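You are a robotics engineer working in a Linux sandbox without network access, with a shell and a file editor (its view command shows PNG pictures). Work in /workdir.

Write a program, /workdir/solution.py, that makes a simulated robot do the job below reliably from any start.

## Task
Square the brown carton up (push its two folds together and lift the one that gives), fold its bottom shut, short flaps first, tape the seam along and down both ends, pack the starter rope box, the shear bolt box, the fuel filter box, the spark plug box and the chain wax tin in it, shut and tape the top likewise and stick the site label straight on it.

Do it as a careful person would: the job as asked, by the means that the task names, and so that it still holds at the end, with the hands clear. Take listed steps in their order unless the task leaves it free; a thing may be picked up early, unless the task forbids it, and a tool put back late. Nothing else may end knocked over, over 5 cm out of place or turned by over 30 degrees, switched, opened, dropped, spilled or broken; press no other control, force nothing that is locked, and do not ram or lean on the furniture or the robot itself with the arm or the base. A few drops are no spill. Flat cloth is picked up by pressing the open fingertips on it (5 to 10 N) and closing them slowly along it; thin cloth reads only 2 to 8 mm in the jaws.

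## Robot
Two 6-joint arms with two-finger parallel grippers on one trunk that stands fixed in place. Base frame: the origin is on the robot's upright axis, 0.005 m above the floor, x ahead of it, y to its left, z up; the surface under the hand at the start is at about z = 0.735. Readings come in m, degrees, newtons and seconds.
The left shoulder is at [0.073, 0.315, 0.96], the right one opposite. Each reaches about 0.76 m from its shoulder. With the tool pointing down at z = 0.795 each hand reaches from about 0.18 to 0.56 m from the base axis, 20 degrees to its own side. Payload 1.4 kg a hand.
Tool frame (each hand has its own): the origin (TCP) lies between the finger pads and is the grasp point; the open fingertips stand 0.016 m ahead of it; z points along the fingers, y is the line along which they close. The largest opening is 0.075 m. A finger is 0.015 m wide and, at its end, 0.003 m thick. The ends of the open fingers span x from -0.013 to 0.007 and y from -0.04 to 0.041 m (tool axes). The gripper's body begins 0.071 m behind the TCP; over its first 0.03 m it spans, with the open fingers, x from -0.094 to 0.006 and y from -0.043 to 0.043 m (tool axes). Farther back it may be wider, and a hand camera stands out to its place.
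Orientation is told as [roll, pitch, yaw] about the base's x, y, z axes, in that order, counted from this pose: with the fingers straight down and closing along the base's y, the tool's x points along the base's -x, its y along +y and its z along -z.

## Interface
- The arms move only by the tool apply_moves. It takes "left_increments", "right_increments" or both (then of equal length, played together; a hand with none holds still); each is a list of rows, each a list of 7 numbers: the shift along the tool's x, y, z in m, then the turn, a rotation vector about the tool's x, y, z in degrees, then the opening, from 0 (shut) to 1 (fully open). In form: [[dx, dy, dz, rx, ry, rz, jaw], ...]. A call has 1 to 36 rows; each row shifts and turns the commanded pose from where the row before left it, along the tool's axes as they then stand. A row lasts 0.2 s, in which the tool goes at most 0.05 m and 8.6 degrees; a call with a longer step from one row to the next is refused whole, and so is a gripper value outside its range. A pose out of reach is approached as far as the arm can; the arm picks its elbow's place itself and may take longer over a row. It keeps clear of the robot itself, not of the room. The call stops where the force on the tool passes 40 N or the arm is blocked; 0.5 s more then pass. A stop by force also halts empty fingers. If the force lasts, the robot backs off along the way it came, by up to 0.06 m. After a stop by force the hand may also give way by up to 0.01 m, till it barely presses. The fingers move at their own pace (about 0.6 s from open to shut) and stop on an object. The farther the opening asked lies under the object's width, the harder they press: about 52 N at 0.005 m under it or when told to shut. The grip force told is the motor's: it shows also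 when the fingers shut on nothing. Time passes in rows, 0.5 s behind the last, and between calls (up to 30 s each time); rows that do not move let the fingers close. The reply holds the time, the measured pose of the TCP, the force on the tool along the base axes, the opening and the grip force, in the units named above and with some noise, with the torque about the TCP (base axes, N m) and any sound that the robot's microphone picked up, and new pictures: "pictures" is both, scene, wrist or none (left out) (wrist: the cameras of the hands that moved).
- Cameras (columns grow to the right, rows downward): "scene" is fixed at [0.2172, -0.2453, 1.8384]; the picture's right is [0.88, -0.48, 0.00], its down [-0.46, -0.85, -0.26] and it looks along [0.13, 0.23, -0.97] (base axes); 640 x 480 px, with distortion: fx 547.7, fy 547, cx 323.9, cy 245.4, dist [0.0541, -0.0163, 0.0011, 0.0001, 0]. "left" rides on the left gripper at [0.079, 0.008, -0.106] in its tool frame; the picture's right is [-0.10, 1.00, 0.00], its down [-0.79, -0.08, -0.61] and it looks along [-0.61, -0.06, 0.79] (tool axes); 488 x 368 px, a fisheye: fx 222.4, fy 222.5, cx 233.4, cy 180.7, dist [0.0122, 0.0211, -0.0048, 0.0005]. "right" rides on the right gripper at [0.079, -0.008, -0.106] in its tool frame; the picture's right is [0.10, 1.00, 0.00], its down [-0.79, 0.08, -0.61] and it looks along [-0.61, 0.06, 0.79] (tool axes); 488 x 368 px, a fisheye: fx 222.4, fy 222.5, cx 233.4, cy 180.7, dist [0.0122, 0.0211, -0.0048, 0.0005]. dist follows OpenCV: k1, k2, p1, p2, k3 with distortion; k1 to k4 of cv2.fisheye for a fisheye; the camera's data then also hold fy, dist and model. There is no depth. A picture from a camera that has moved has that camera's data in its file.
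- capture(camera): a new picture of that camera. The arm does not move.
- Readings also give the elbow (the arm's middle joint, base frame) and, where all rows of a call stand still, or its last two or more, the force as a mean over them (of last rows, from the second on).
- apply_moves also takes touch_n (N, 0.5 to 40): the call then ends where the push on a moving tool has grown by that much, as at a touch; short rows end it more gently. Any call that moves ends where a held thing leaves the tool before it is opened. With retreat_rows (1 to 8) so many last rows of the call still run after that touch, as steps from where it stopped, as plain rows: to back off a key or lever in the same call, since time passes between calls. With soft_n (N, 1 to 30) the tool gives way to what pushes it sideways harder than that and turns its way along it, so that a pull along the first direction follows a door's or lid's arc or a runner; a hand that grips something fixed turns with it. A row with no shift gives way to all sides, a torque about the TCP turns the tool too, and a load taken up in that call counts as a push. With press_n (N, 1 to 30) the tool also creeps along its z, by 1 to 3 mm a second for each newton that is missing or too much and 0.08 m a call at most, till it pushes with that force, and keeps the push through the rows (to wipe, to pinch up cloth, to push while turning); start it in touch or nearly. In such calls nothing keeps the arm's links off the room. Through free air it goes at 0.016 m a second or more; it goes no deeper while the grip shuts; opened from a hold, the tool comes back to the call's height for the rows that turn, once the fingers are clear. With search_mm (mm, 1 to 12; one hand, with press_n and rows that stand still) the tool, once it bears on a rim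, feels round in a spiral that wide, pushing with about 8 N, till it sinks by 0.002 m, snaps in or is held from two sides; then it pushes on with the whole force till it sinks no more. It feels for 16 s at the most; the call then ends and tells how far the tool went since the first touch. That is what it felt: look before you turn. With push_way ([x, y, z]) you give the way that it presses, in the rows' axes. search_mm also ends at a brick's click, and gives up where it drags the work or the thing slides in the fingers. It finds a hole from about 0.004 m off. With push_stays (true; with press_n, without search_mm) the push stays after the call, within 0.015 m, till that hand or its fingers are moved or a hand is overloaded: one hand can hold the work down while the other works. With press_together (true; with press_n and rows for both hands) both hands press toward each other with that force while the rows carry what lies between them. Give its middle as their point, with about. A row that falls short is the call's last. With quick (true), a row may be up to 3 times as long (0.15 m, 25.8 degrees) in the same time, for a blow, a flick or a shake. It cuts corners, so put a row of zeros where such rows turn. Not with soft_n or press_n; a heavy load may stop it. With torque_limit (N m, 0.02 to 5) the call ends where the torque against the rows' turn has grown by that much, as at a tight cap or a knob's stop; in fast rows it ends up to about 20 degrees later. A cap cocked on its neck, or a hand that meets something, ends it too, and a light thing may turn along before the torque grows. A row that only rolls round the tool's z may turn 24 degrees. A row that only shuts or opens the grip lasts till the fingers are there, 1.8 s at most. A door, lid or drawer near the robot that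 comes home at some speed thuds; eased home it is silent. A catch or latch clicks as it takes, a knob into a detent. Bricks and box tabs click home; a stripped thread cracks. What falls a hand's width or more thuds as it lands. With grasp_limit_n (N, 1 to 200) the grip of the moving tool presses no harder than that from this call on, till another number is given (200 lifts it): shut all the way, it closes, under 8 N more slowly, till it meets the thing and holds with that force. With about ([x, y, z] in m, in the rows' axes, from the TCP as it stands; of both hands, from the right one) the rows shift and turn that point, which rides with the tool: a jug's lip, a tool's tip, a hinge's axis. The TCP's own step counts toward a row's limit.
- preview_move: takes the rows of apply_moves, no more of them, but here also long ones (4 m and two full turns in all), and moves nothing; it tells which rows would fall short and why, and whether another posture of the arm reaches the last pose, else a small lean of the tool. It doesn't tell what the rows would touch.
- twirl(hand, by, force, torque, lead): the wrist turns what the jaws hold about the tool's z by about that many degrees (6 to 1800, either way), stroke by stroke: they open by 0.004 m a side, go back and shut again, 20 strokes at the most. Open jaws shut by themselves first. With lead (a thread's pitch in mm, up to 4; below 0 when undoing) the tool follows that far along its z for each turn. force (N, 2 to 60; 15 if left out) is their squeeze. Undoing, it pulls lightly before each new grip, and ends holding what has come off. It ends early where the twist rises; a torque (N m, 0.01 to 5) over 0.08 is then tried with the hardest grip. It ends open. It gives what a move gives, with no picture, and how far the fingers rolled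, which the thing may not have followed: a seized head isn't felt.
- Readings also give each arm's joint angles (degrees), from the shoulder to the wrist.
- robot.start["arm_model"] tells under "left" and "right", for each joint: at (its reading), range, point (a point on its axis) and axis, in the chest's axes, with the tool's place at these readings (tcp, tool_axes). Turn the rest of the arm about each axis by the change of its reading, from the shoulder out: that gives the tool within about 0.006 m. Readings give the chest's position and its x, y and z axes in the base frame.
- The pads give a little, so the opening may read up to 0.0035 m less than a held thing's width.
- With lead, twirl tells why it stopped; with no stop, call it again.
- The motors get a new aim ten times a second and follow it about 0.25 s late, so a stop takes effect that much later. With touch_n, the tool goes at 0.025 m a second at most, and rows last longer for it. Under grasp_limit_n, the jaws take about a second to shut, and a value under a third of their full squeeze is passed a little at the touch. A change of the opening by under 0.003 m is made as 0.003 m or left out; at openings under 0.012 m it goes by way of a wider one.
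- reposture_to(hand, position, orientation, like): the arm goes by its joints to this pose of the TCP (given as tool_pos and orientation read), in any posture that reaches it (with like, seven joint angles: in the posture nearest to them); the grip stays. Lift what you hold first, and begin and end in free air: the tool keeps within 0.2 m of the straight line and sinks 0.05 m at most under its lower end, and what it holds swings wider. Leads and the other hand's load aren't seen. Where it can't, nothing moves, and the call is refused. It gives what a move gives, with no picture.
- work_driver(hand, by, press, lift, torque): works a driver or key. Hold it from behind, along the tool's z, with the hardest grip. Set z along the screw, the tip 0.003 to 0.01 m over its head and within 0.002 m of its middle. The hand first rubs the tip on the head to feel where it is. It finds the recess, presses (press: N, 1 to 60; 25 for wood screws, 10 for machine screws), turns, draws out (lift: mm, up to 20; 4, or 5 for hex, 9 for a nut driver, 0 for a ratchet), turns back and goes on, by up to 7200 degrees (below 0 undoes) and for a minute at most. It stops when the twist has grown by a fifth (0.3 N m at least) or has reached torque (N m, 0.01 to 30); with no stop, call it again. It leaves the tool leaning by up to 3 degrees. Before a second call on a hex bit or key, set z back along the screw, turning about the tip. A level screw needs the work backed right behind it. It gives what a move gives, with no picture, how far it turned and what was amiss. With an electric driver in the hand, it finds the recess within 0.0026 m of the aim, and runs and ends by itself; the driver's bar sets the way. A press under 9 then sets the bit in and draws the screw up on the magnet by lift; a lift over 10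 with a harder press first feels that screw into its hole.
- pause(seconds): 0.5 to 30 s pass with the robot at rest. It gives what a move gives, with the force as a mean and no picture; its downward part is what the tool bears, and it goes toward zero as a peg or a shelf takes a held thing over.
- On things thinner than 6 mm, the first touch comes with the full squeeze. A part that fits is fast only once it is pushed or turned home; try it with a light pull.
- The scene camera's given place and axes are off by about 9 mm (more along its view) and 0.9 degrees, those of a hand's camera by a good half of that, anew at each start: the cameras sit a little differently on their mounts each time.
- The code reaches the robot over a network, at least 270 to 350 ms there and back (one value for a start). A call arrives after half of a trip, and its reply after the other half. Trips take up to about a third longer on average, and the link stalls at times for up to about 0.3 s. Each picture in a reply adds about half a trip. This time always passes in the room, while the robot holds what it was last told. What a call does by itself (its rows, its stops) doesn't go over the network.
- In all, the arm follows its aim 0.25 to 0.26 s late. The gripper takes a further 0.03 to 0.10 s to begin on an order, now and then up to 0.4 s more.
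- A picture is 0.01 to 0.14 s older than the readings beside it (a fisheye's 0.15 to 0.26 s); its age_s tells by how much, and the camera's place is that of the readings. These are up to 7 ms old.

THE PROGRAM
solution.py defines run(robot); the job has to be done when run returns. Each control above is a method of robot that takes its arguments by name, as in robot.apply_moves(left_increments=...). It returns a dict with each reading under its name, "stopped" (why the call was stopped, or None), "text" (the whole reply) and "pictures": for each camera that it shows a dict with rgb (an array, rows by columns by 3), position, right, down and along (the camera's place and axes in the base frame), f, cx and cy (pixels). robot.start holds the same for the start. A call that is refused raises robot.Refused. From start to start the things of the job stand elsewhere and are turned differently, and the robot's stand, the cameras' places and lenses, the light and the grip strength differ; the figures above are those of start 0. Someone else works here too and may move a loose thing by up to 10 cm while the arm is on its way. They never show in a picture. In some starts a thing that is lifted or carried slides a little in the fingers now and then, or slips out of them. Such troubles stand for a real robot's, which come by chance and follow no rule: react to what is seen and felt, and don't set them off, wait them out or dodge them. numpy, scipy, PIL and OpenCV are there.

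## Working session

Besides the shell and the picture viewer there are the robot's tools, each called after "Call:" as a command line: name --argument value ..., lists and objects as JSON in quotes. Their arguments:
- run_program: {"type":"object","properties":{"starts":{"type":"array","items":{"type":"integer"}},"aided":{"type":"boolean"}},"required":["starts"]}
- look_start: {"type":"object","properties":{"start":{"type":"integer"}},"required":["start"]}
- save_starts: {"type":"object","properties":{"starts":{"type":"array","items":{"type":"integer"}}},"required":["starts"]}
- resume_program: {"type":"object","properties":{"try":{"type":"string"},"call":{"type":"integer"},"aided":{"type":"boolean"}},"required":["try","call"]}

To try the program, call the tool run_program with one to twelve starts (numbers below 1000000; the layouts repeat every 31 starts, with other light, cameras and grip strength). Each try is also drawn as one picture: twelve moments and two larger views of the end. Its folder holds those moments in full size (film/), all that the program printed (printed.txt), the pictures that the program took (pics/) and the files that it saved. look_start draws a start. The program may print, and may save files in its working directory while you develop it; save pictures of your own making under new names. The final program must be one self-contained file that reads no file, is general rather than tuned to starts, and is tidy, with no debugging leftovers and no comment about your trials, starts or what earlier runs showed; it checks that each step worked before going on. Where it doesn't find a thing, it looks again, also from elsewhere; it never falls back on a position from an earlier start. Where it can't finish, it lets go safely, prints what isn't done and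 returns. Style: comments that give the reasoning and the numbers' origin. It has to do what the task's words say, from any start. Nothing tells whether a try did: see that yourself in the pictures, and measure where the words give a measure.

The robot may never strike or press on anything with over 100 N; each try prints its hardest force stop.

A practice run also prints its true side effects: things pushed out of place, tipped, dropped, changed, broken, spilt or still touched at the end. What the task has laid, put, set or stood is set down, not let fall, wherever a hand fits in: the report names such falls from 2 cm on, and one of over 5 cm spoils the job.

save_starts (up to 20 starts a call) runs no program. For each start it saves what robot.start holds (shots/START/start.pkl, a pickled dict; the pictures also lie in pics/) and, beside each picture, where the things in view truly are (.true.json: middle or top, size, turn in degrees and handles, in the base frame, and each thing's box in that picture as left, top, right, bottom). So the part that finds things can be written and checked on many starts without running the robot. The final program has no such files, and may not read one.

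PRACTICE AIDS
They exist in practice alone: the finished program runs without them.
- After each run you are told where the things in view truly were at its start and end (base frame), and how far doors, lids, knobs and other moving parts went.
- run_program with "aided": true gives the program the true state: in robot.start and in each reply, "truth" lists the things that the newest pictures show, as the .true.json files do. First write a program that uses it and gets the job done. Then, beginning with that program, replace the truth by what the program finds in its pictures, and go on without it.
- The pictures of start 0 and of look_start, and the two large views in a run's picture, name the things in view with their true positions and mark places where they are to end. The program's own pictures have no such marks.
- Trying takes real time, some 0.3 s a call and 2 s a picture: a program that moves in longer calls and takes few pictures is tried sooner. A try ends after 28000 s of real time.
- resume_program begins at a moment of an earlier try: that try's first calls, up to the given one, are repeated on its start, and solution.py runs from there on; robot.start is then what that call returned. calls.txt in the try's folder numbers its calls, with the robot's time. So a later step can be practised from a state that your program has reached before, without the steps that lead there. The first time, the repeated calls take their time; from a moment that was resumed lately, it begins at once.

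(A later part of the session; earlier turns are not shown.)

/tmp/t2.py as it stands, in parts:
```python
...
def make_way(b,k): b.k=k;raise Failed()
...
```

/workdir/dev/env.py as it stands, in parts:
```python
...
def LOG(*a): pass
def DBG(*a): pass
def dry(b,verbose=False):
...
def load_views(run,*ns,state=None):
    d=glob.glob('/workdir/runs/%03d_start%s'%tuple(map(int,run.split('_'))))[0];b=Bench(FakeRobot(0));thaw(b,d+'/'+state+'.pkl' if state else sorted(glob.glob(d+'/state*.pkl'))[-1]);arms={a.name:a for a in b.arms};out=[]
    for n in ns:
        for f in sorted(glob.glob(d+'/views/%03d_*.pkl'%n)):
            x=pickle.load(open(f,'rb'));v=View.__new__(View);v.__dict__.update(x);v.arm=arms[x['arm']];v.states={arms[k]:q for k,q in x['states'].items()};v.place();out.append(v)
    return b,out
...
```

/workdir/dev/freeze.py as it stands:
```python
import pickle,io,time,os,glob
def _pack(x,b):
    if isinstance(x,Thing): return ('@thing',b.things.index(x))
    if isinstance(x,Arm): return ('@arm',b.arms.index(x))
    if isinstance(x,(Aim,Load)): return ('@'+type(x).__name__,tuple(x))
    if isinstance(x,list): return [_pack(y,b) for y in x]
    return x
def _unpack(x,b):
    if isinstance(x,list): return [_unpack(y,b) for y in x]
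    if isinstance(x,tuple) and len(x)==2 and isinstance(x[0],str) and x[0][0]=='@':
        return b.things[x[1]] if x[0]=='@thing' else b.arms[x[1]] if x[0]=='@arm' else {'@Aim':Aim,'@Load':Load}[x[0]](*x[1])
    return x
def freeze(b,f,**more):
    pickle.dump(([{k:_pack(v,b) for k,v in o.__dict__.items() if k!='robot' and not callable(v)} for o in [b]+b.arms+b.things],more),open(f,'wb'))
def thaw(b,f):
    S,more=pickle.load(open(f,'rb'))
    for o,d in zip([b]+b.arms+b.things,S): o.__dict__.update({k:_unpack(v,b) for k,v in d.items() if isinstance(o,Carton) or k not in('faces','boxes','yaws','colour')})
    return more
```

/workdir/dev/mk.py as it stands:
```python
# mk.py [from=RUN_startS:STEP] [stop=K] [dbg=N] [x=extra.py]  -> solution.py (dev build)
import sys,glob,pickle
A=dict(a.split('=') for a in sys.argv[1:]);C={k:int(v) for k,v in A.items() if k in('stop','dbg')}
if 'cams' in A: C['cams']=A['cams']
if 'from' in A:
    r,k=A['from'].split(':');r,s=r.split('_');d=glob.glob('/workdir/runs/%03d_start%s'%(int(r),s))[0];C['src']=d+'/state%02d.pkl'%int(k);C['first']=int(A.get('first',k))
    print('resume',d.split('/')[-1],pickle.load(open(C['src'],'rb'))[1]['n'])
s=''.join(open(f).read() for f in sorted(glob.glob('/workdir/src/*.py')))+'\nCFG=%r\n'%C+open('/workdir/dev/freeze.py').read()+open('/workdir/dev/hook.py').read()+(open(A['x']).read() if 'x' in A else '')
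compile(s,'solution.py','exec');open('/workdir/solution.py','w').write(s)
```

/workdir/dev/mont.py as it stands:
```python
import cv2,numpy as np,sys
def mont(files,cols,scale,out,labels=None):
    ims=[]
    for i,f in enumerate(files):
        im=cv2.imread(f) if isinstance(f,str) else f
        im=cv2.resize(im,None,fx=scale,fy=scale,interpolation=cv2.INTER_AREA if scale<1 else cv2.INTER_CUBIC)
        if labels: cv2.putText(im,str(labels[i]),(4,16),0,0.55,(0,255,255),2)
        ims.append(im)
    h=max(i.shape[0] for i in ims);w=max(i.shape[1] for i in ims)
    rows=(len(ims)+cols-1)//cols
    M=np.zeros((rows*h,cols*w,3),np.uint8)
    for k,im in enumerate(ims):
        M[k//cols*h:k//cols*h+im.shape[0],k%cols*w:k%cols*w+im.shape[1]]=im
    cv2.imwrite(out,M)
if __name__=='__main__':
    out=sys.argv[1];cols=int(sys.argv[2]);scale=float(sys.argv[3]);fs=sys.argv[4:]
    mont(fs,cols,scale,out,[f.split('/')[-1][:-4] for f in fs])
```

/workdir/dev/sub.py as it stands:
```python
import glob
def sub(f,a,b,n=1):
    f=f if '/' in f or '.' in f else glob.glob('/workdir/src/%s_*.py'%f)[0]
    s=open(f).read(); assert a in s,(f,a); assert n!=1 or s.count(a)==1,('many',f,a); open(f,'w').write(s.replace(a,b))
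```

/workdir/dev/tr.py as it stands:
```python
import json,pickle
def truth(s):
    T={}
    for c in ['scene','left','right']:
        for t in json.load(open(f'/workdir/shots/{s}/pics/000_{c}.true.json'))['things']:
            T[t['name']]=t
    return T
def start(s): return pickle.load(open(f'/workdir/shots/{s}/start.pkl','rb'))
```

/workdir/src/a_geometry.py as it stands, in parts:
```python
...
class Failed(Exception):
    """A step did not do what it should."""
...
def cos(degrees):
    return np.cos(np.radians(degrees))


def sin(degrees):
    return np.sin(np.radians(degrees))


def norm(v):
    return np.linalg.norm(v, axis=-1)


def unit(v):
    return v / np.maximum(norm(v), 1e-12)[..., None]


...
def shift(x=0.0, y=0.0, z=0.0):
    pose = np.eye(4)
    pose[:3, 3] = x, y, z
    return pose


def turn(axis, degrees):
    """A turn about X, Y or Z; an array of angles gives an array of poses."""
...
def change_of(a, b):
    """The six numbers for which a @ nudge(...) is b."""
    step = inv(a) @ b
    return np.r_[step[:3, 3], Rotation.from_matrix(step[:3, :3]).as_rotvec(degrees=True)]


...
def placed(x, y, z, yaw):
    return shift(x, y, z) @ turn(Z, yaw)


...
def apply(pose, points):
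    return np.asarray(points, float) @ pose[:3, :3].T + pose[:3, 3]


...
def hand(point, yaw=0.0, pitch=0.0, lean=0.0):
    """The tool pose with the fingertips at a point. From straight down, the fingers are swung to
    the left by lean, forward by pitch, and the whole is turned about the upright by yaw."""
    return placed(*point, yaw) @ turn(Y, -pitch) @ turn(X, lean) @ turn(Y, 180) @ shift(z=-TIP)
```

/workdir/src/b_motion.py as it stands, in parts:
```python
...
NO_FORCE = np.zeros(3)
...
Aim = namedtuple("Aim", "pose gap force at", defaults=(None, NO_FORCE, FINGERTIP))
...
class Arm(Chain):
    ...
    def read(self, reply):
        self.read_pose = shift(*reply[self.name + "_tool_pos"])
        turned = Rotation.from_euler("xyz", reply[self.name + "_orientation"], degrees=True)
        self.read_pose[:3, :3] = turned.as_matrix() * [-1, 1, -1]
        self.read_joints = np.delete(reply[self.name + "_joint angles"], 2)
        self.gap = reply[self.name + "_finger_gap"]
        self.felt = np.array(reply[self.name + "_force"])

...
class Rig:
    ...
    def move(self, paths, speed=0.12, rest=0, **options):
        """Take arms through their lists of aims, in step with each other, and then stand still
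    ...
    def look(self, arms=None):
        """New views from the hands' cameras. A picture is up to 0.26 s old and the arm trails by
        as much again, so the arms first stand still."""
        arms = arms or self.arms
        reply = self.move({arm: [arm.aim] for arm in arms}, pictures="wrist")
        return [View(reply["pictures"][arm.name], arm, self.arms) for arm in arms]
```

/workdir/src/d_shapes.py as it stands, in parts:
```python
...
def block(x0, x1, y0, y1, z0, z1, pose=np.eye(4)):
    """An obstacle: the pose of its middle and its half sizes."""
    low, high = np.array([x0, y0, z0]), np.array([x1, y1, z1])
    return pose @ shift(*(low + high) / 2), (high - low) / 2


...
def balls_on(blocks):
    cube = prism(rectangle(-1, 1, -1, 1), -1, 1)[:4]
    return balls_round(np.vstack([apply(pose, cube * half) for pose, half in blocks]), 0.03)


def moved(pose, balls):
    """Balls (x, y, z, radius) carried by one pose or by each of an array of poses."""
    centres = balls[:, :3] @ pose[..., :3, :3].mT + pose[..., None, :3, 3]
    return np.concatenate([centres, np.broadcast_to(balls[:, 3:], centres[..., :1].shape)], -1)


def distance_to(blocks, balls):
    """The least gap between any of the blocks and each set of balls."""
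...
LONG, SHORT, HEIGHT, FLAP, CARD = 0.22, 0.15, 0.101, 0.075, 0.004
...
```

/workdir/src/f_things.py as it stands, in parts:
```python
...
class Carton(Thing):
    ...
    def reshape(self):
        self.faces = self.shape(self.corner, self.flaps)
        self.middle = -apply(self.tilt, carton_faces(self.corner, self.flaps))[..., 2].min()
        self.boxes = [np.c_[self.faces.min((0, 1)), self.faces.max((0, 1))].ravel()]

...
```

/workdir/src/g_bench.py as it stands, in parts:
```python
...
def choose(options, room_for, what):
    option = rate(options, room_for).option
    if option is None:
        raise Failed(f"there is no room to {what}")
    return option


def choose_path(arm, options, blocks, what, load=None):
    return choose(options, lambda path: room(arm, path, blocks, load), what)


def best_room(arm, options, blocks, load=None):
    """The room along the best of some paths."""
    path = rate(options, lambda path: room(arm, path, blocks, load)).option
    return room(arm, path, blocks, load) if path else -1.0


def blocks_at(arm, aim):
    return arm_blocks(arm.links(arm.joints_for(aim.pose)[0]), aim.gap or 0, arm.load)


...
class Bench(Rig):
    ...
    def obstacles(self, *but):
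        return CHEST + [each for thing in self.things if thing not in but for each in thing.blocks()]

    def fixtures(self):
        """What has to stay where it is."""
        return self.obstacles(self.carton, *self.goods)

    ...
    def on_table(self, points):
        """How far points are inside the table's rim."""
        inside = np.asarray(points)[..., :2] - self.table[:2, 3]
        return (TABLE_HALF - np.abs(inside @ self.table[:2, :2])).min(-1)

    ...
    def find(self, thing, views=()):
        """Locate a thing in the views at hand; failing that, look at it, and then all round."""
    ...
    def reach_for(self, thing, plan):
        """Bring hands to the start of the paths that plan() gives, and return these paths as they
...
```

View /workdir/v/a.png

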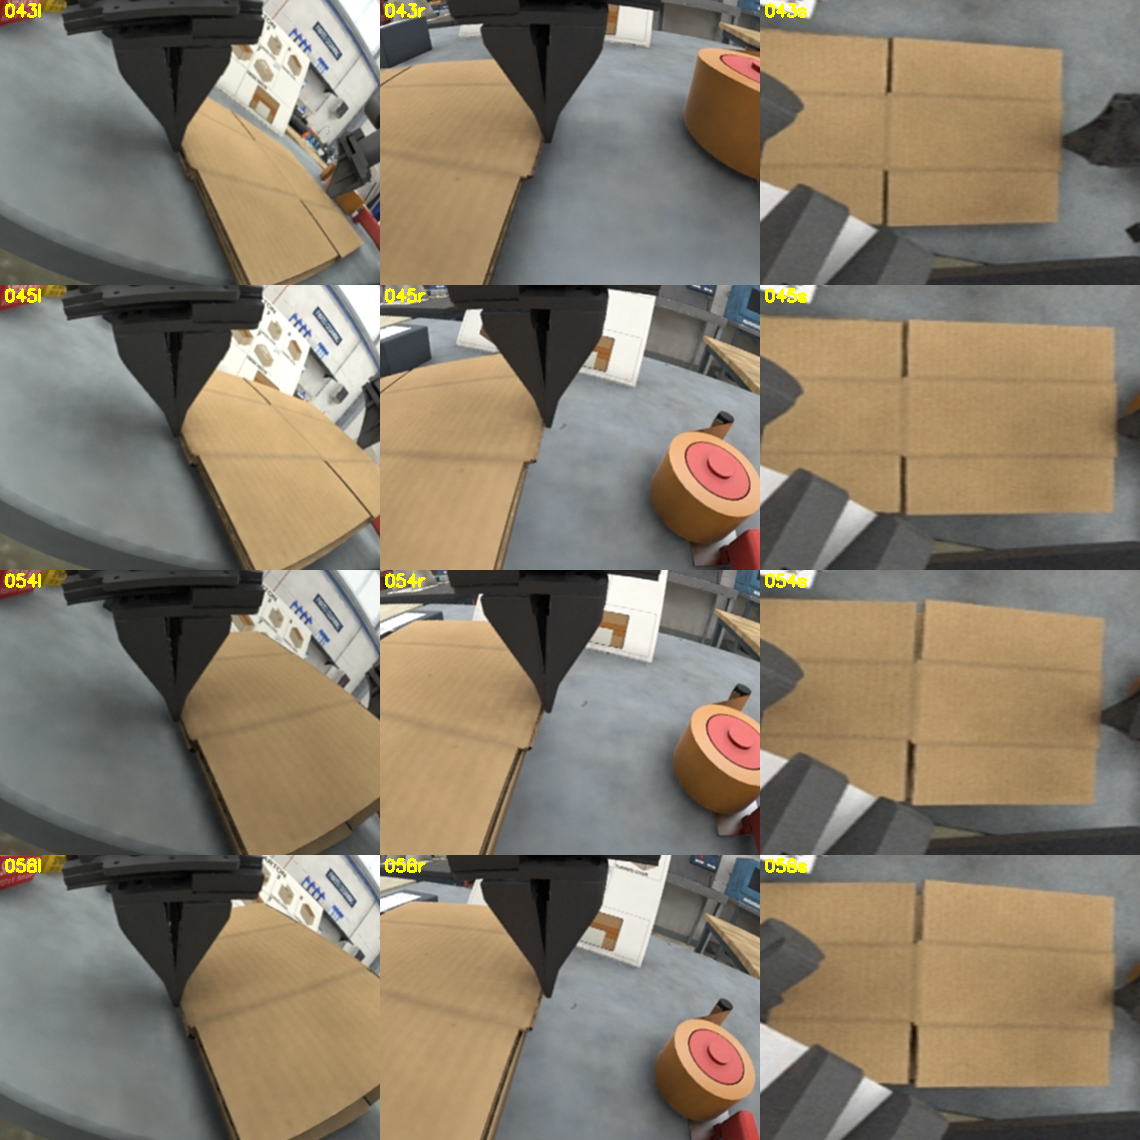

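```bash
cd /workdir; cat > src/i_squaring.py <<'E'


# ---------------------------------------------------------------- squaring the carton up

# The carton lies on one long wall. Its left fold stays on the table; the right one rises. Shut
# fingertips don't slide on card or table, so they land first, push only then, and follow the card.
FLAT = LONG + SHORT + CARD
# A crease springs back to a good half of the angle to which it was bent.
SET = 0.62


def left_fold(carton):
    """A frame on the table under the lying carton's left fold, x to the right and y away."""
    return carton.pose @ shift(-(LONG + SHORT * cos(carton.corner)) / 2)


def fingertip(frame, point, pitch, lean, force=NO_FORCE):
    return Aim(frame @ hand(point, 90, pitch, lean), 0, frame[:3, :3] @ force)


def pitch_in(frame, aim):
    _, forward, up = frame[:3, :3].T @ aim.pose[:3, 2]
    return np.degrees(np.arctan2(forward, -up))


def off(aim, way):
    """An aim moved out of touch."""
    return Aim(shift(*way) @ aim.pose, aim.gap, at=aim.at)


def on_short_wall(arm, corner, up, out):
    """A point so far up the short wall on an arm's side and out from its inner face."""
    return apply(shift(LONG * (arm.side < 0), 0, CARD) @ turn(Y, -corner), [up, 0, out * arm.side])


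def squeezing(frame, arm, pitch, corner, force, rigid=False):
    """The left fingertip as a stop, pressed on the table so that it can't slip, and the right one
    against its fold, as high as that is with the corner so far open; or, with the carton still
    rigid, at the same height further out."""
    fold = on_short_wall(arm, corner, SHORT + 0.002, CARD) - 0.006 * X
    if arm.side > 0:
        return fingertip(frame, [-0.01, 0, 0.004], pitch, -42, force * np.array([0.35, 0, -0.5]))
    if rigid:
        fold[0] = np.sqrt(FLAT ** 2 - fold[2] ** 2) - 0.008
    return fingertip(frame, fold + 0.003 * X, pitch, -min(corner / 4, 10), -force * unit(fold))


def squeezing_paths(frame, arm):
    for pitch in (20, 10, 30, 40):
        start = squeezing(frame, arm, pitch, 2, 0)
        beside = 0.018 * frame[:3, 0] * (arm.side < 0)
        last = squeezing(frame, arm, pitch, 25, 0)
        yield abs(pitch - 20) / 1e4, [off(start, beside + 0.08 * Z), off(start, beside), start,
                                      squeezing(frame, arm, pitch, 70, 0), last, off(last, beside),
                                      off(last, beside + 0.07 * Z)]


def folding(frame, arm, pitch, corner, force, furthest=None):
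    """The left fingertip low on its wall and the right fingers over the top edge of theirs. The
    tube is moved to the right as it goes over, so that all of it stays above where it lay."""
    frame = frame @ shift(np.interp(furthest or corner, [55, 115], [0, 0.09]))
    push = force * unit(np.array([LONG + SHORT * cos(corner), 0, SHORT * sin(corner)]))
    if arm.side > 0:
        return fingertip(frame, on_short_wall(arm, corner, 0.018, 0.007), pitch,
                         np.interp(corner, [70, 120], [-42, -60]), push * X)
    tip = (on_short_wall(arm, corner, SHORT + 0.002, CARD)
           + apply(turn(Y, min(-10, 100 - corner)), [0.0055, 0, -0.016]))
    return fingertip(frame, tip, pitch, np.interp(corner, [60, 115], [-10, -20]), -push)


def folding_paths(frame, arm, corner, furthest):
    for first, last in itertools.product((20, 10, 30, 40), (20, 35, 45, 55)):
        def at(angle, force, held=None):
            return folding(frame, arm, np.interp(angle, [40, 130], [first, last]), angle, force, held)
        beside = -0.014 * arm.side * frame[:3, 0]
        start, end = at(corner, 0), at(min(SET * furthest - 8, 80), 0, furthest)
        yield (abs(first - 20) + abs(last - 20)) / 1e4, [
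            off(start, beside + 0.07 * Z), off(start, beside), start,
            *(at(angle, 3) for angle in np.linspace(corner, furthest, 9)),
            *(at(angle, 0, furthest) for angle in np.linspace(furthest, 90, 4)),
            end, off(end, 2 * beside), off(end, 3 * beside + 0.05 * Z)]


def sliding_paths(start, end, arm):
    """A fingertip grips the card about three times as well as the table does."""
    for pitch, out in itertools.product((20, 30, 40), (0.15, 0.11)):
        def on(frame, height, force):
            return fingertip(frame, [-out * arm.side, -0.03, 0.013 + height], pitch, 0, force)
        drag = 1.2 * unit(change_of(start, end)[:3]) - 2 * Z
        yield (pitch - 20) / 1e4 + (0.15 - out) / 50, [
            on(start, 0.09, NO_FORCE), on(start, 0, NO_FORCE), on(start, 0, -2 * Z), on(end, 0, drag),
            on(end, 0, NO_FORCE), on(end, 0.07, NO_FORCE)]


def squaring_options(pose, arm):
    frame = pose @ shift(-(LONG + SHORT) / 2)
    return squeezing_paths(frame, arm), folding_paths(frame, arm, 35, 145)


def place_to_square_up(bench):
    """Where the flat carton should lie for both hands to have room at its folds."""
    carton, blocks = bench.carton, bench.fixtures()
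    rim = balls_on([block(*carton.boxes[0])])

    def room_at(pose):
        # The near flaps may hang over the table's edge, but not the walls.
        spare = min(distance_to(blocks, moved(pose, rim)), bench.on_table(moved(pose, rim)).min() + 0.06)
        for arm in bench.arms:
            for options in squaring_options(pose, arm):
                if spare > 0:
                    spare = min(spare, best_room(arm, options, blocks) - 0.003)
        return spare

    changes = itertools.product((0, -0.02, 0.02, -0.04, 0.04), (0, -0.025, -0.05, -0.075, -0.1), (0, -8, 8))
    return choose([(np.hypot(x, y) / 50 + abs(yaw) / 8000 + 0.004 * bool(x or y or yaw),
                    carton.pose @ placed(x, y, 0, yaw)) for x, y, yaw in changes], room_at,
                  "square the carton up")


def make_room(bench):
    """Put aside what lies round the carton, and slide it clear of the feeder and the gun."""
    carton = bench.carton
    for _ in range(4):
        pose = place_to_square_up(bench)
        keep_out = [block(-FLAT / 2, FLAT / 2, -0.3, 0.17, -1, 1, each) for each in (carton.pose, pose)]
        for arm in bench.arms:
            for options in squaring_options(pose, arm):
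                for aim in choose_path(arm, options, bench.fixtures(), "square the carton up")[:6]:
                    keep_out += blocks_at(arm, aim)
        make_way(bench, keep_out)
        if np.allclose(pose, carton.pose):
            return
        bench.move(bench.both_reach_for(lambda arm: sliding_paths(carton.pose, pose, arm),
                                        "slide the carton"), speed=0.06)
        carton.pose = pose
        bench.find(carton, bench.look())


def break_open(bench):
    """Push the folds together and lift the right one. The card first comes up as one stiff
    plate, and gives at some 20 N."""
    carton, arms = bench.carton, bench.arms
    paths = bench.both_reach_for(lambda arm: squeezing_paths(left_fold(carton), arm), "open the carton")
    frame = left_fold(carton)

    def squeeze(*stages):
        bench.move({arm: [squeezing(frame, arm, pitch_in(frame, paths[arm][0]), *stage) for stage in stages]
                    for arm in arms}, speed=0.05)
        return norm(bench.left.tip - bench.right.tip)

    bench.move({arm: paths[arm][:3] for arm in arms}, speed=0.07)
    flat = squeeze((2, 7), (36, 9, True))
    DBG('raised', 2)
    gave = any(squeeze((36, force, True)) < flat - 0.009 for force in range(13, 35, 3))
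    LOG('gave', gave, norm(bench.right.aim.force))
    DBG('open', 2)
    if gave:
        squeeze((40, 6), (55, 4), (70, 3))
        DBG('70')
        squeeze((55, 1), (40, 0))
    else:
        squeeze((36, 9, True), (2, 7), (2, 0))
    bench.move({arm: paths[arm][-3:] if gave else paths[arm][1::-1] for arm in arms}, speed=0.07)
    carton.corner = SET * 60 if gave else 2
    carton.pose = frame @ shift((LONG + SHORT * cos(carton.corner)) / 2)
    bench.find(carton, bench.look())
    if carton.corner < 20:
        raise Failed("the carton did not open")


def square_up(bench):
    """Bend the tube so far past square that it springs back to square."""
    carton, furthest = bench.carton, 90 / SET - 3
    for _ in range(3):
        paths = bench.both_reach_for(lambda arm: folding_paths(
            left_fold(carton) @ shift(-np.interp(carton.corner, [55, 115], [0, 0.09])), arm, carton.corner, furthest), "square the carton up")
        frame = left_fold(carton) @ shift(0.09 - np.interp(carton.corner, [55, 115], [0, 0.09]))
        for a, b in ((0, 4), (4, 8), (8, 12), (12, 99)):
            bench.move({arm: path[a:b] for arm, path in paths.items()}, speed=0.06)
            DBG(b)
        carton.corner, carton.pose = 90, frame @ shift(LONG / 2)
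        carton.reshape()
        bench.find(carton)
        if carton.corner > 81:
            return
        furthest += 5
    raise Failed("the carton does not stay square")
E
python3 - <<'E'
import sys;sys.path.insert(0,'dev')
from sub import sub
sub('g','''    def survey(self):''','''    def both_reach_for(self, options, what):
        """The same for both hands at the carton, each by the best of its options(arm)."""
        return self.reach_for(self.carton, lambda: {
            arm: choose_path(arm, options(arm), self.obstacles(self.carton), what) for arm in self.arms})

    def survey(self):''')
sub('z','''         ("square''','''         ("open the carton", break_open),
         ("square''')
E
python3 dev/mk.py from=43_6:2 dbg=2;  python3 - <<'E'
exec(open('/workdir/dev/env.py').read())
b,V=load_views('43_6',state='state02');dry(b)
try: break_open(b)
except Failed as e: print(e)
b.carton.corner=37;b.carton.reshape();square_up(b)
E
```

```text
resume 043_start6 38
the carton did not open
```

Call:
resume_program --try "043_start6" --call 38 --aided true

```text
start 6: the program ran to its end; ended at 171 s after 28 calls; force stops 0; side effects: none; picture: runs/045_start6/film.png
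truly, at the start (base frame, m): brown carton middle [0.339, -0.128, 0.748], turned -89.0 degrees; starter rope box middle [0.447, 0.28, 0.758], turned 78.0 degrees; brown carton inside top [0.294, -0.128, 0.825], turned -89.0 degrees; shear bolt box middle [0.419, 0.166, 0.761], turned -9.0 degrees; fuel filter box middle [0.389, 0.079, 0.765], turned -55.0 degrees; spark plug box middle [0.301, 0.1, 0.759], turned -90.0 degrees; chain wax tin middle [0.166, -0.647, 0.764], turned -74.0 degrees; site label middle [0.542, -0.002, 0.821], turned -105.0 degrees; brown carton back wall middle [0.341, -0.277, 0.757], turned to 178.0 degrees (shut 90.0, open 0.0); brown carton back top flap middle [0.429, -0.276, 0.757], turned to 0.0 degrees (shut 90.0, open 0.0); brown carton back bottom flap middle [0.252, -0.278, 0.757], turned to 0.0 degrees (shut 90.0, open 0.0); brown carton front top flap middle [0.428, -0.127, 0.748], turned to 0.0 degrees (shut 90.0, open 0.0); brown carton left wall middle [0.339, -0.092, 0.754], turned to 2.0 degrees (shut 90.0, open 0.0); brown carton front bottom flap middle [0.25, -0.129, 0.748], turned to 0.0 degrees (shut 90.0, open 0.0); brown carton left top flap middle [0.423, -0.092, 0.754], turned to 0.0 degrees (shut 90.0, open 0.0); brown carton left bottom flap middle [0.254, -0.093, 0.754], turned to 0.0 degrees (shut 90.0, open 0.0)
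truly, at the end (base frame, m): brown carton middle [0.345, -0.124, 0.748], turned -91.0 degrees; starter rope box middle [0.447, 0.28, 0.758], turned 78.0 degrees; brown carton inside top [0.301, -0.123, 0.825], turned -91.0 degrees; shear bolt box middle [0.419, 0.166, 0.761], turned -9.0 degrees; fuel filter box middle [0.41, 0.371, 0.765], turned 12.0 degrees; spark plug box middle [0.531, 0.137, 0.759], turned -18.0 degrees; chain wax tin middle [0.166, -0.647, 0.764], turned -74.0 degrees; site label middle [0.542, -0.002, 0.821], turned -105.0 degrees; brown carton left bottom flap middle [0.261, -0.087, 0.761], turned to -0.0 degrees (shut 90.0, open 0.0); brown carton back bottom flap middle [0.254, -0.272, 0.771], turned to -0.0 degrees (shut 90.0, open 0.0); brown carton left wall middle [0.346, -0.088, 0.761], turned to 7.2 degrees (shut 90.0, open 0.0); brown carton right bottom flap middle [0.258, -0.307, 0.757], turned to -0.0 degrees (shut 90.0, open 0.0); brown carton front bottom flap middle [0.256, -0.123, 0.748], turned to 0.1 degrees (shut 90.0, open 0.0); brown carton left top flap middle [0.431, -0.089, 0.761], turned to -0.0 degrees (shut 90.0, open 0.0); brown carton back wall middle [0.343, -0.273, 0.771], turned to 172.8 degrees (shut 90.0, open 0.0); brown carton front top flap middle [0.434, -0.125, 0.748], turned to 0.0 degrees (shut 90.0, open 0.0)
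truly, parts that move: brown carton back wall turns from 90 (shut) to 0 (open) degrees: 178 at the start, 114 to 178 on the way, 172.8 at the end; brown carton back top flap turns from 90 (shut) to 0 (open) degrees: 0 at the start, 0 to 0 on the way, 0 at the end; brown carton back bottom flap turns from 90 (shut) to 0 (open) degrees: 0 at the start, 0 to 0 on the way, -0 at the end; brown carton front top flap turns from 90 (shut) to 0 (open) degrees: 0 at the start, 0 to 0 on the way, 0 at the end; brown carton left wall turns from 90 (shut) to 0 (open) degrees: 2 at the start, 2 to 66 on the way, 7.2 at the end; brown carton front bottom flap turns from 90 (shut) to 0 (open) degrees: 0 at the start, 0 to 0.2 on the way, 0.1 at the end; brown carton left top flap turns from 90 (shut) to 0 (open) degrees: 0 at the start, 0 to 0 on the way, -0 at the end; brown carton left bottom flap turns from 90 (shut) to 0 (open) degrees: 0 at the start, 0 to 0 on the way, -0 at the end
FAIL there is no room to look
```

```bash
cd /workdir; cat runs/045*/log.txt | cut -c1-150; python3 dev/vw.py 45_6 -12 -1 lrs 256 1
```

```text
== 2 open the carton #38 t=0
  fit #40 carton  [ 0.332 -0.203] [-89   2   1   0   2   0] m0.94 984 d[-2  0  0] bw=178 lw=2 rw=2 in=[0.294, -0.128, 0.825] -89.0
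  > raised #43 t=120 |l e[-3  2 -2] 0d F[-1  6  8] g0 |r e[-1  4 -1] 1d F[  0 -11   0] g0 bw=178 lw=2 rw=2 in=[0.296, -0.098, 0.847] -90.0
gave True 22
  > open #48 t=126 |l e[ 3  7 -2] 1d F[ 0 13 16] g0 |r e[-22  19 -12] 7d F[ -1 -20   8] g0 bw=148 lw=31 rw=31 in=[0.292, -0.11, 0.825] -94.0
  > 70 #50 t=132 |l e[ 2  6 -2] 2d F[-1  4  3] g0 |r e[-3  2 -1] 1d F[ 0 -4 -2] g0 bw=114 lw=66 rw=66
  fit #53 carton  [ 0.333 -0.186] [-90  23   0  -1   4   0] m0.86 1020 d[ 1  2 -1] bw=158 lw=22 rw=22 in=[0.297, -0.117, 0.825] -90.0
== 3 square the carton up #53 t=138
  fit #55 carton  [ 0.335 -0.185] [-90  22   0  -2   4   0] m0.94 981 d[2 1 0] bw=158 lw=22 rw=22 in=[0.297, -0.117, 0.825] -90.0
  > 4 #57 t=146 |l e[  2 -12  10] 3d F[-1  0 -2] g0 |r e[-5 13 -3] 3d F[ 0 -1  1] g0 bw=159 lw=21 rw=21 in=[0.299, -0.103, 0.825] -91.0
  > 8 #59 t=151 |l e[ 1 -9 10] 3d F[-2  2  2] g0 |r e[-2 13 -5] 3d F[-2  0 -2] g0 bw=159 lw=20 in=[0.3, -0.098, 0.825] -91.0
  > 12 #61 t=156 |l e[  1 -10  12] 3d F[-2  0  1] g0 |r e[ 0 13 -5] 3d F[-1 -2  1] g0 bw=169 lw=10 in=[0.301, -0.125, 0.825] -91.0
  > 99 #63 t=163 |l e[-2  1 -2] 1d F[ 1 -2 -2] g0 |r e[0 1 1] 0d F[ 0  1 -1] g0 bw=172 lw=7 in=[0.301, -0.123, 0.825] -91.0
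  fit #65 carton NO [ 0.34  -0.215] [-88  94   0  -2   4   0] m0.11 1603 d[ 5 -9  2] bw=172 lw=7 in=[0.301, -0.123, 0.825] -91.0
  fit #65 carton NO [ 0.339 -0.2  ] [-88  97  -4  -2   4   0] m0.15 1653 d[4 6 2] bw=172 lw=7 in=[0.301, -0.123, 0.825] -91.0
  FAILED #65 there is no room to look
choose:1002 <- viewpoint:1123 <- views_of:1130 <- find:1151 <- square_up:1506 <- run:1601
  > fail #66 t=170 |l e[-1  1 -1] 0d F[-2  2 -2] g0 |r e[-1  0  1] 1d F[ 1 -1  2] g0 bw=172 lw=7 in=[0.301, -0.123, 0.825] -91.0
```

View /workdir/v/a.png

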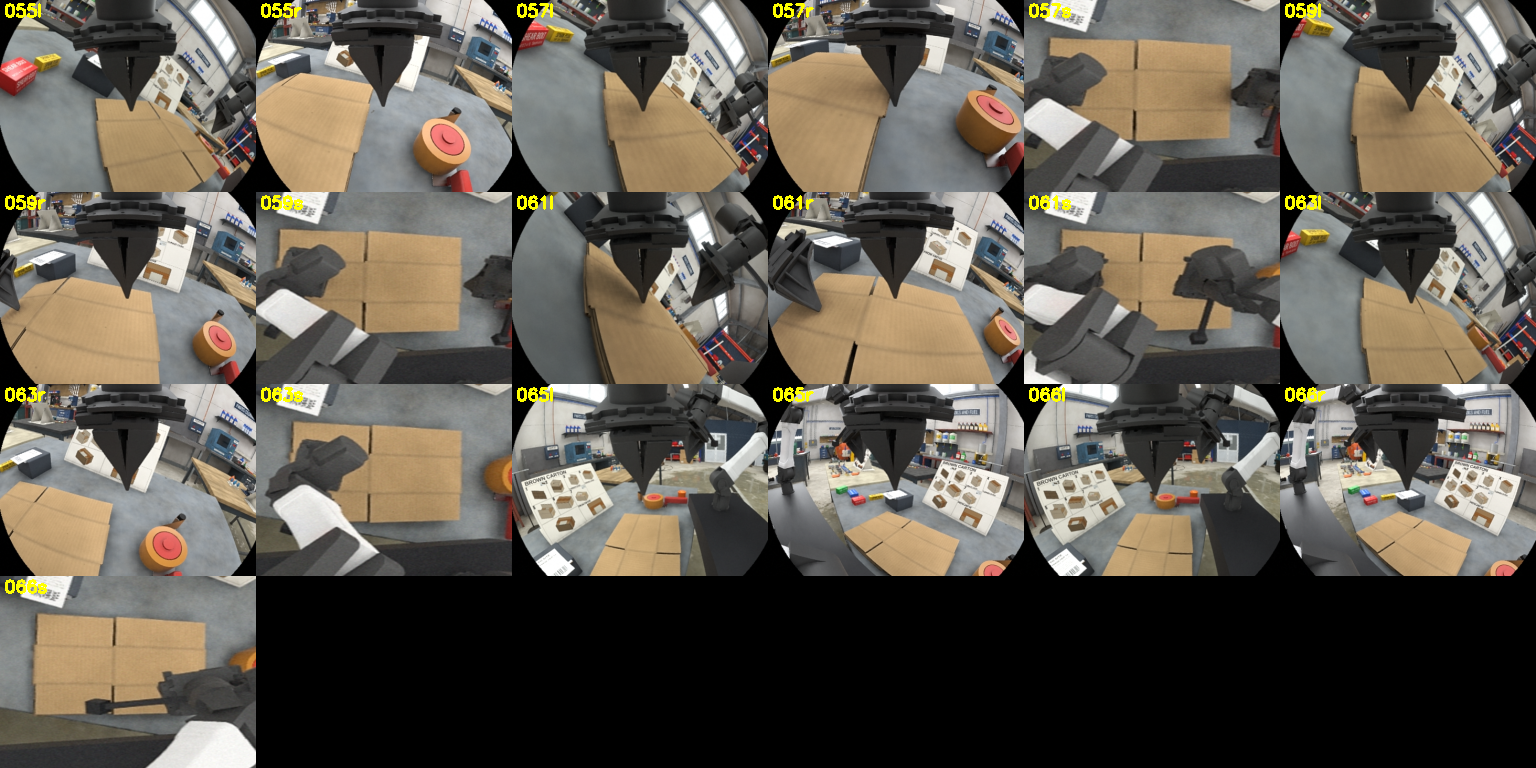

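```bash
cd /workdir && ls && wc -l src/*.py && cat src/a_geometry.py
```

```text
dev
pics
runs
shots
solution.py
src
start0
v
  162 src/a_geometry.py
  189 src/b_motion.py
  172 src/c_cameras.py
  164 src/d_shapes.py
  170 src/e_sight.py
  109 src/f_things.py
  240 src/g_bench.py
  117 src/h_carrying.py
  187 src/i_squaring.py
   14 src/z_run.py
 1524 total
"""Square up a carton, fold and tape its bottom, pack it, fold and tape its top, label it.

Lengths are in metres, angles in degrees, forces in newtons; a pose is a 4 x 4 matrix. Places are
told in the table frame: the base frame, raised so that the table's top is at z = 0.
"""
import itertools
from collections import namedtuple

import cv2
import numpy as np
from scipy.linalg import block_diag
from scipy.sparse import coo_matrix
from scipy.sparse.csgraph import connected_components, dijkstra
from scipy.spatial.transform import Rotation


class Failed(Exception):
    """A step did not do what it should."""


# ---------------------------------------------------------------- geometry

X, Y, Z = np.eye(3)
inv = np.linalg.inv


def cos(degrees):
    return np.cos(np.radians(degrees))


def sin(degrees):
    return np.sin(np.radians(degrees))


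def norm(v):
    return np.linalg.norm(v, axis=-1)


def unit(v):
    return v / np.maximum(norm(v), 1e-12)[..., None]


def wrap(degrees, period=360):
    return (degrees + period / 2) % period - period / 2


def shift(x=0.0, y=0.0, z=0.0):
    pose = np.eye(4)
    pose[:3, 3] = x, y, z
    return pose


def turn(axis, degrees):
    """A turn about X, Y or Z; an array of angles gives an array of poses."""
    i, j = (np.argmax(axis) + [1, 2]) % 3
    pose = np.zeros(np.shape(degrees) + (4, 4)) + np.eye(4)
    pose[..., i, i] = pose[..., j, j] = cos(degrees)
    pose[..., j, i] = sin(degrees)
    pose[..., i, j] = -pose[..., j, i]
    return pose


def nudge(change):
    """The pose for a shift and a rotation vector, six numbers in all."""
    pose = shift(*change[:3])
    pose[:3, :3] = Rotation.from_rotvec(change[3:6], degrees=True).as_matrix()
    return pose


def change_of(a, b):
    """The six numbers for which a @ nudge(...) is b."""
    step = inv(a) @ b
    return np.r_[step[:3, 3], Rotation.from_matrix(step[:3, :3]).as_rotvec(degrees=True)]


def between(a, b, share):
    return a @ nudge(change_of(a, b) * share)


def placed(x, y, z, yaw):
    return shift(x, y, z) @ turn(Z, yaw)


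def yaw_of(pose):
    return np.degrees(np.arctan2(pose[1, 0], pose[0, 0]))


def apply(pose, points):
    return np.asarray(points, float) @ pose[:3, :3].T + pose[:3, 3]


# ---------------------------------------------------------------- the arms' kinematics

# Sizes and ranges are those of robot.start["arm_model"]. Its third joint never moves and is left
# out; the forearm is cranked against the elbow's reading.
SIDES = {"left": 1, "right": -1}
UPPER_ARM, FOREARM, WRIST_LINK, CRANK = 0.264, 0.2522, 0.0738, 13.76
WRIST_TO_TCP = np.array([0.044, 0.0, 0.1664])
JOINT_LOW = np.array([-148, -88, 2, -88, 2, -118])
JOINT_HIGH = np.array([173, 118, 175, 88, 178, 118])
TIP = 0.016  # the fingertips stand this far ahead of the TCP
OPENING = 0.075


class Chain:
    """The six moving joints of the arm on one side."""

    def __init__(self, side, table_height=0.0):
        self.side = side
        self.shoulder = shift(0.06, 0.3 * side, 0.96 - table_height)

    def links(self, q):
        """The frames of the joints and of the tool, for joint angles of shape (..., 6)."""
        q = np.moveaxis(np.asarray(q, float), -1, 0)
        steps = [self.shoulder @ turn(Z, -self.side * q[0]),
                 shift(0.02) @ turn(Y, q[1]),
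                 shift(z=UPPER_ARM) @ turn(Y, q[2] - CRANK),
                 shift(z=FOREARM) @ turn(Y, q[3] + CRANK),
                 shift(z=WRIST_LINK) @ turn(X, -self.side * (q[4] - 90)),
                 turn(Z, -self.side * q[5]),
                 shift(*WRIST_TO_TCP)]
        return np.stack(list(itertools.accumulate(steps, np.matmul)), -3)

    def joints_for(self, tool):
        """Joint angles for tool poses, and their margin: degrees to a stop or mm to full stretch."""
        tool = inv(self.shoulder) @ tool
        wrist = tool[..., :3, 3] - tool[..., :3, :3] @ WRIST_TO_TCP
        swing = np.degrees(np.arctan2(wrist[..., 1], wrist[..., 0]))
        local = turn(Z, -swing) @ tool
        slope = np.degrees(np.arctan2(local[..., 0, 2], local[..., 2, 2])) % 360
        bend = np.degrees(np.arcsin(np.clip(-local[..., 1, 2], -1, 1)))
        roll = np.degrees(np.arctan2(local[..., 1, 0], local[..., 1, 1]))
        out = norm(wrist[..., :2]) - 0.02 - WRIST_LINK * sin(slope)
        up = wrist[..., 2] - WRIST_LINK * cos(slope)
        span = np.hypot(out, up)
        elbow = (span ** 2 - UPPER_ARM ** 2 - FOREARM ** 2) / (2 * UPPER_ARM * FOREARM)
        elbow = np.degrees(np.arccos(np.clip(elbow, -1, 1)))
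        lift = np.degrees(np.arctan2(out, up)
                          - np.arctan2(FOREARM * sin(elbow), UPPER_ARM + FOREARM * cos(elbow)))
        q = np.stack([-self.side * swing, lift, elbow + CRANK, slope - lift - elbow - CRANK,
                      90 - self.side * bend, -self.side * roll], -1)
        margin = np.minimum(q - JOINT_LOW, JOINT_HIGH - q).min(-1)
        return q, np.minimum(margin, (UPPER_ARM + FOREARM - span) * 1000)

    def torques(self, frames, point, force):
        """The joint torques that a force at a point gives."""
        axes = frames[range(6), :3, [2, 1, 1, 1, 0, 2]]
        axes[[0, 4, 5]] *= -self.side
        return (axes * np.cross(point - frames[:6, :3, 3], force)).sum(-1)

    def own_weight(self, frames):
        """Joint torques from the links' weights (estimated from their sizes), at their middles."""
        ends = frames[:, :3, 3]
        middles = np.vstack([(ends[1:5] + ends[2:6]) / 2, apply(frames[5], [0.015, 0, 0.075])])
        weights = np.array([12.7, 9.8, 4.4, 3.9, 6.9])
        return np.tril(self.torques(frames, middles[:, None], -weights[:, None, None] * Z), 1).sum(0)


def hand(point, yaw=0.0, pitch=0.0, lean=0.0):
    """The tool pose with the fingertips at a point. From straight down, the fingers are swung to
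    the left by lean, forward by pitch, and the whole is turned about the upright by yaw."""
    return placed(*point, yaw) @ turn(Y, -pitch) @ turn(X, lean) @ turn(Y, 180) @ shift(z=-TIP)
```

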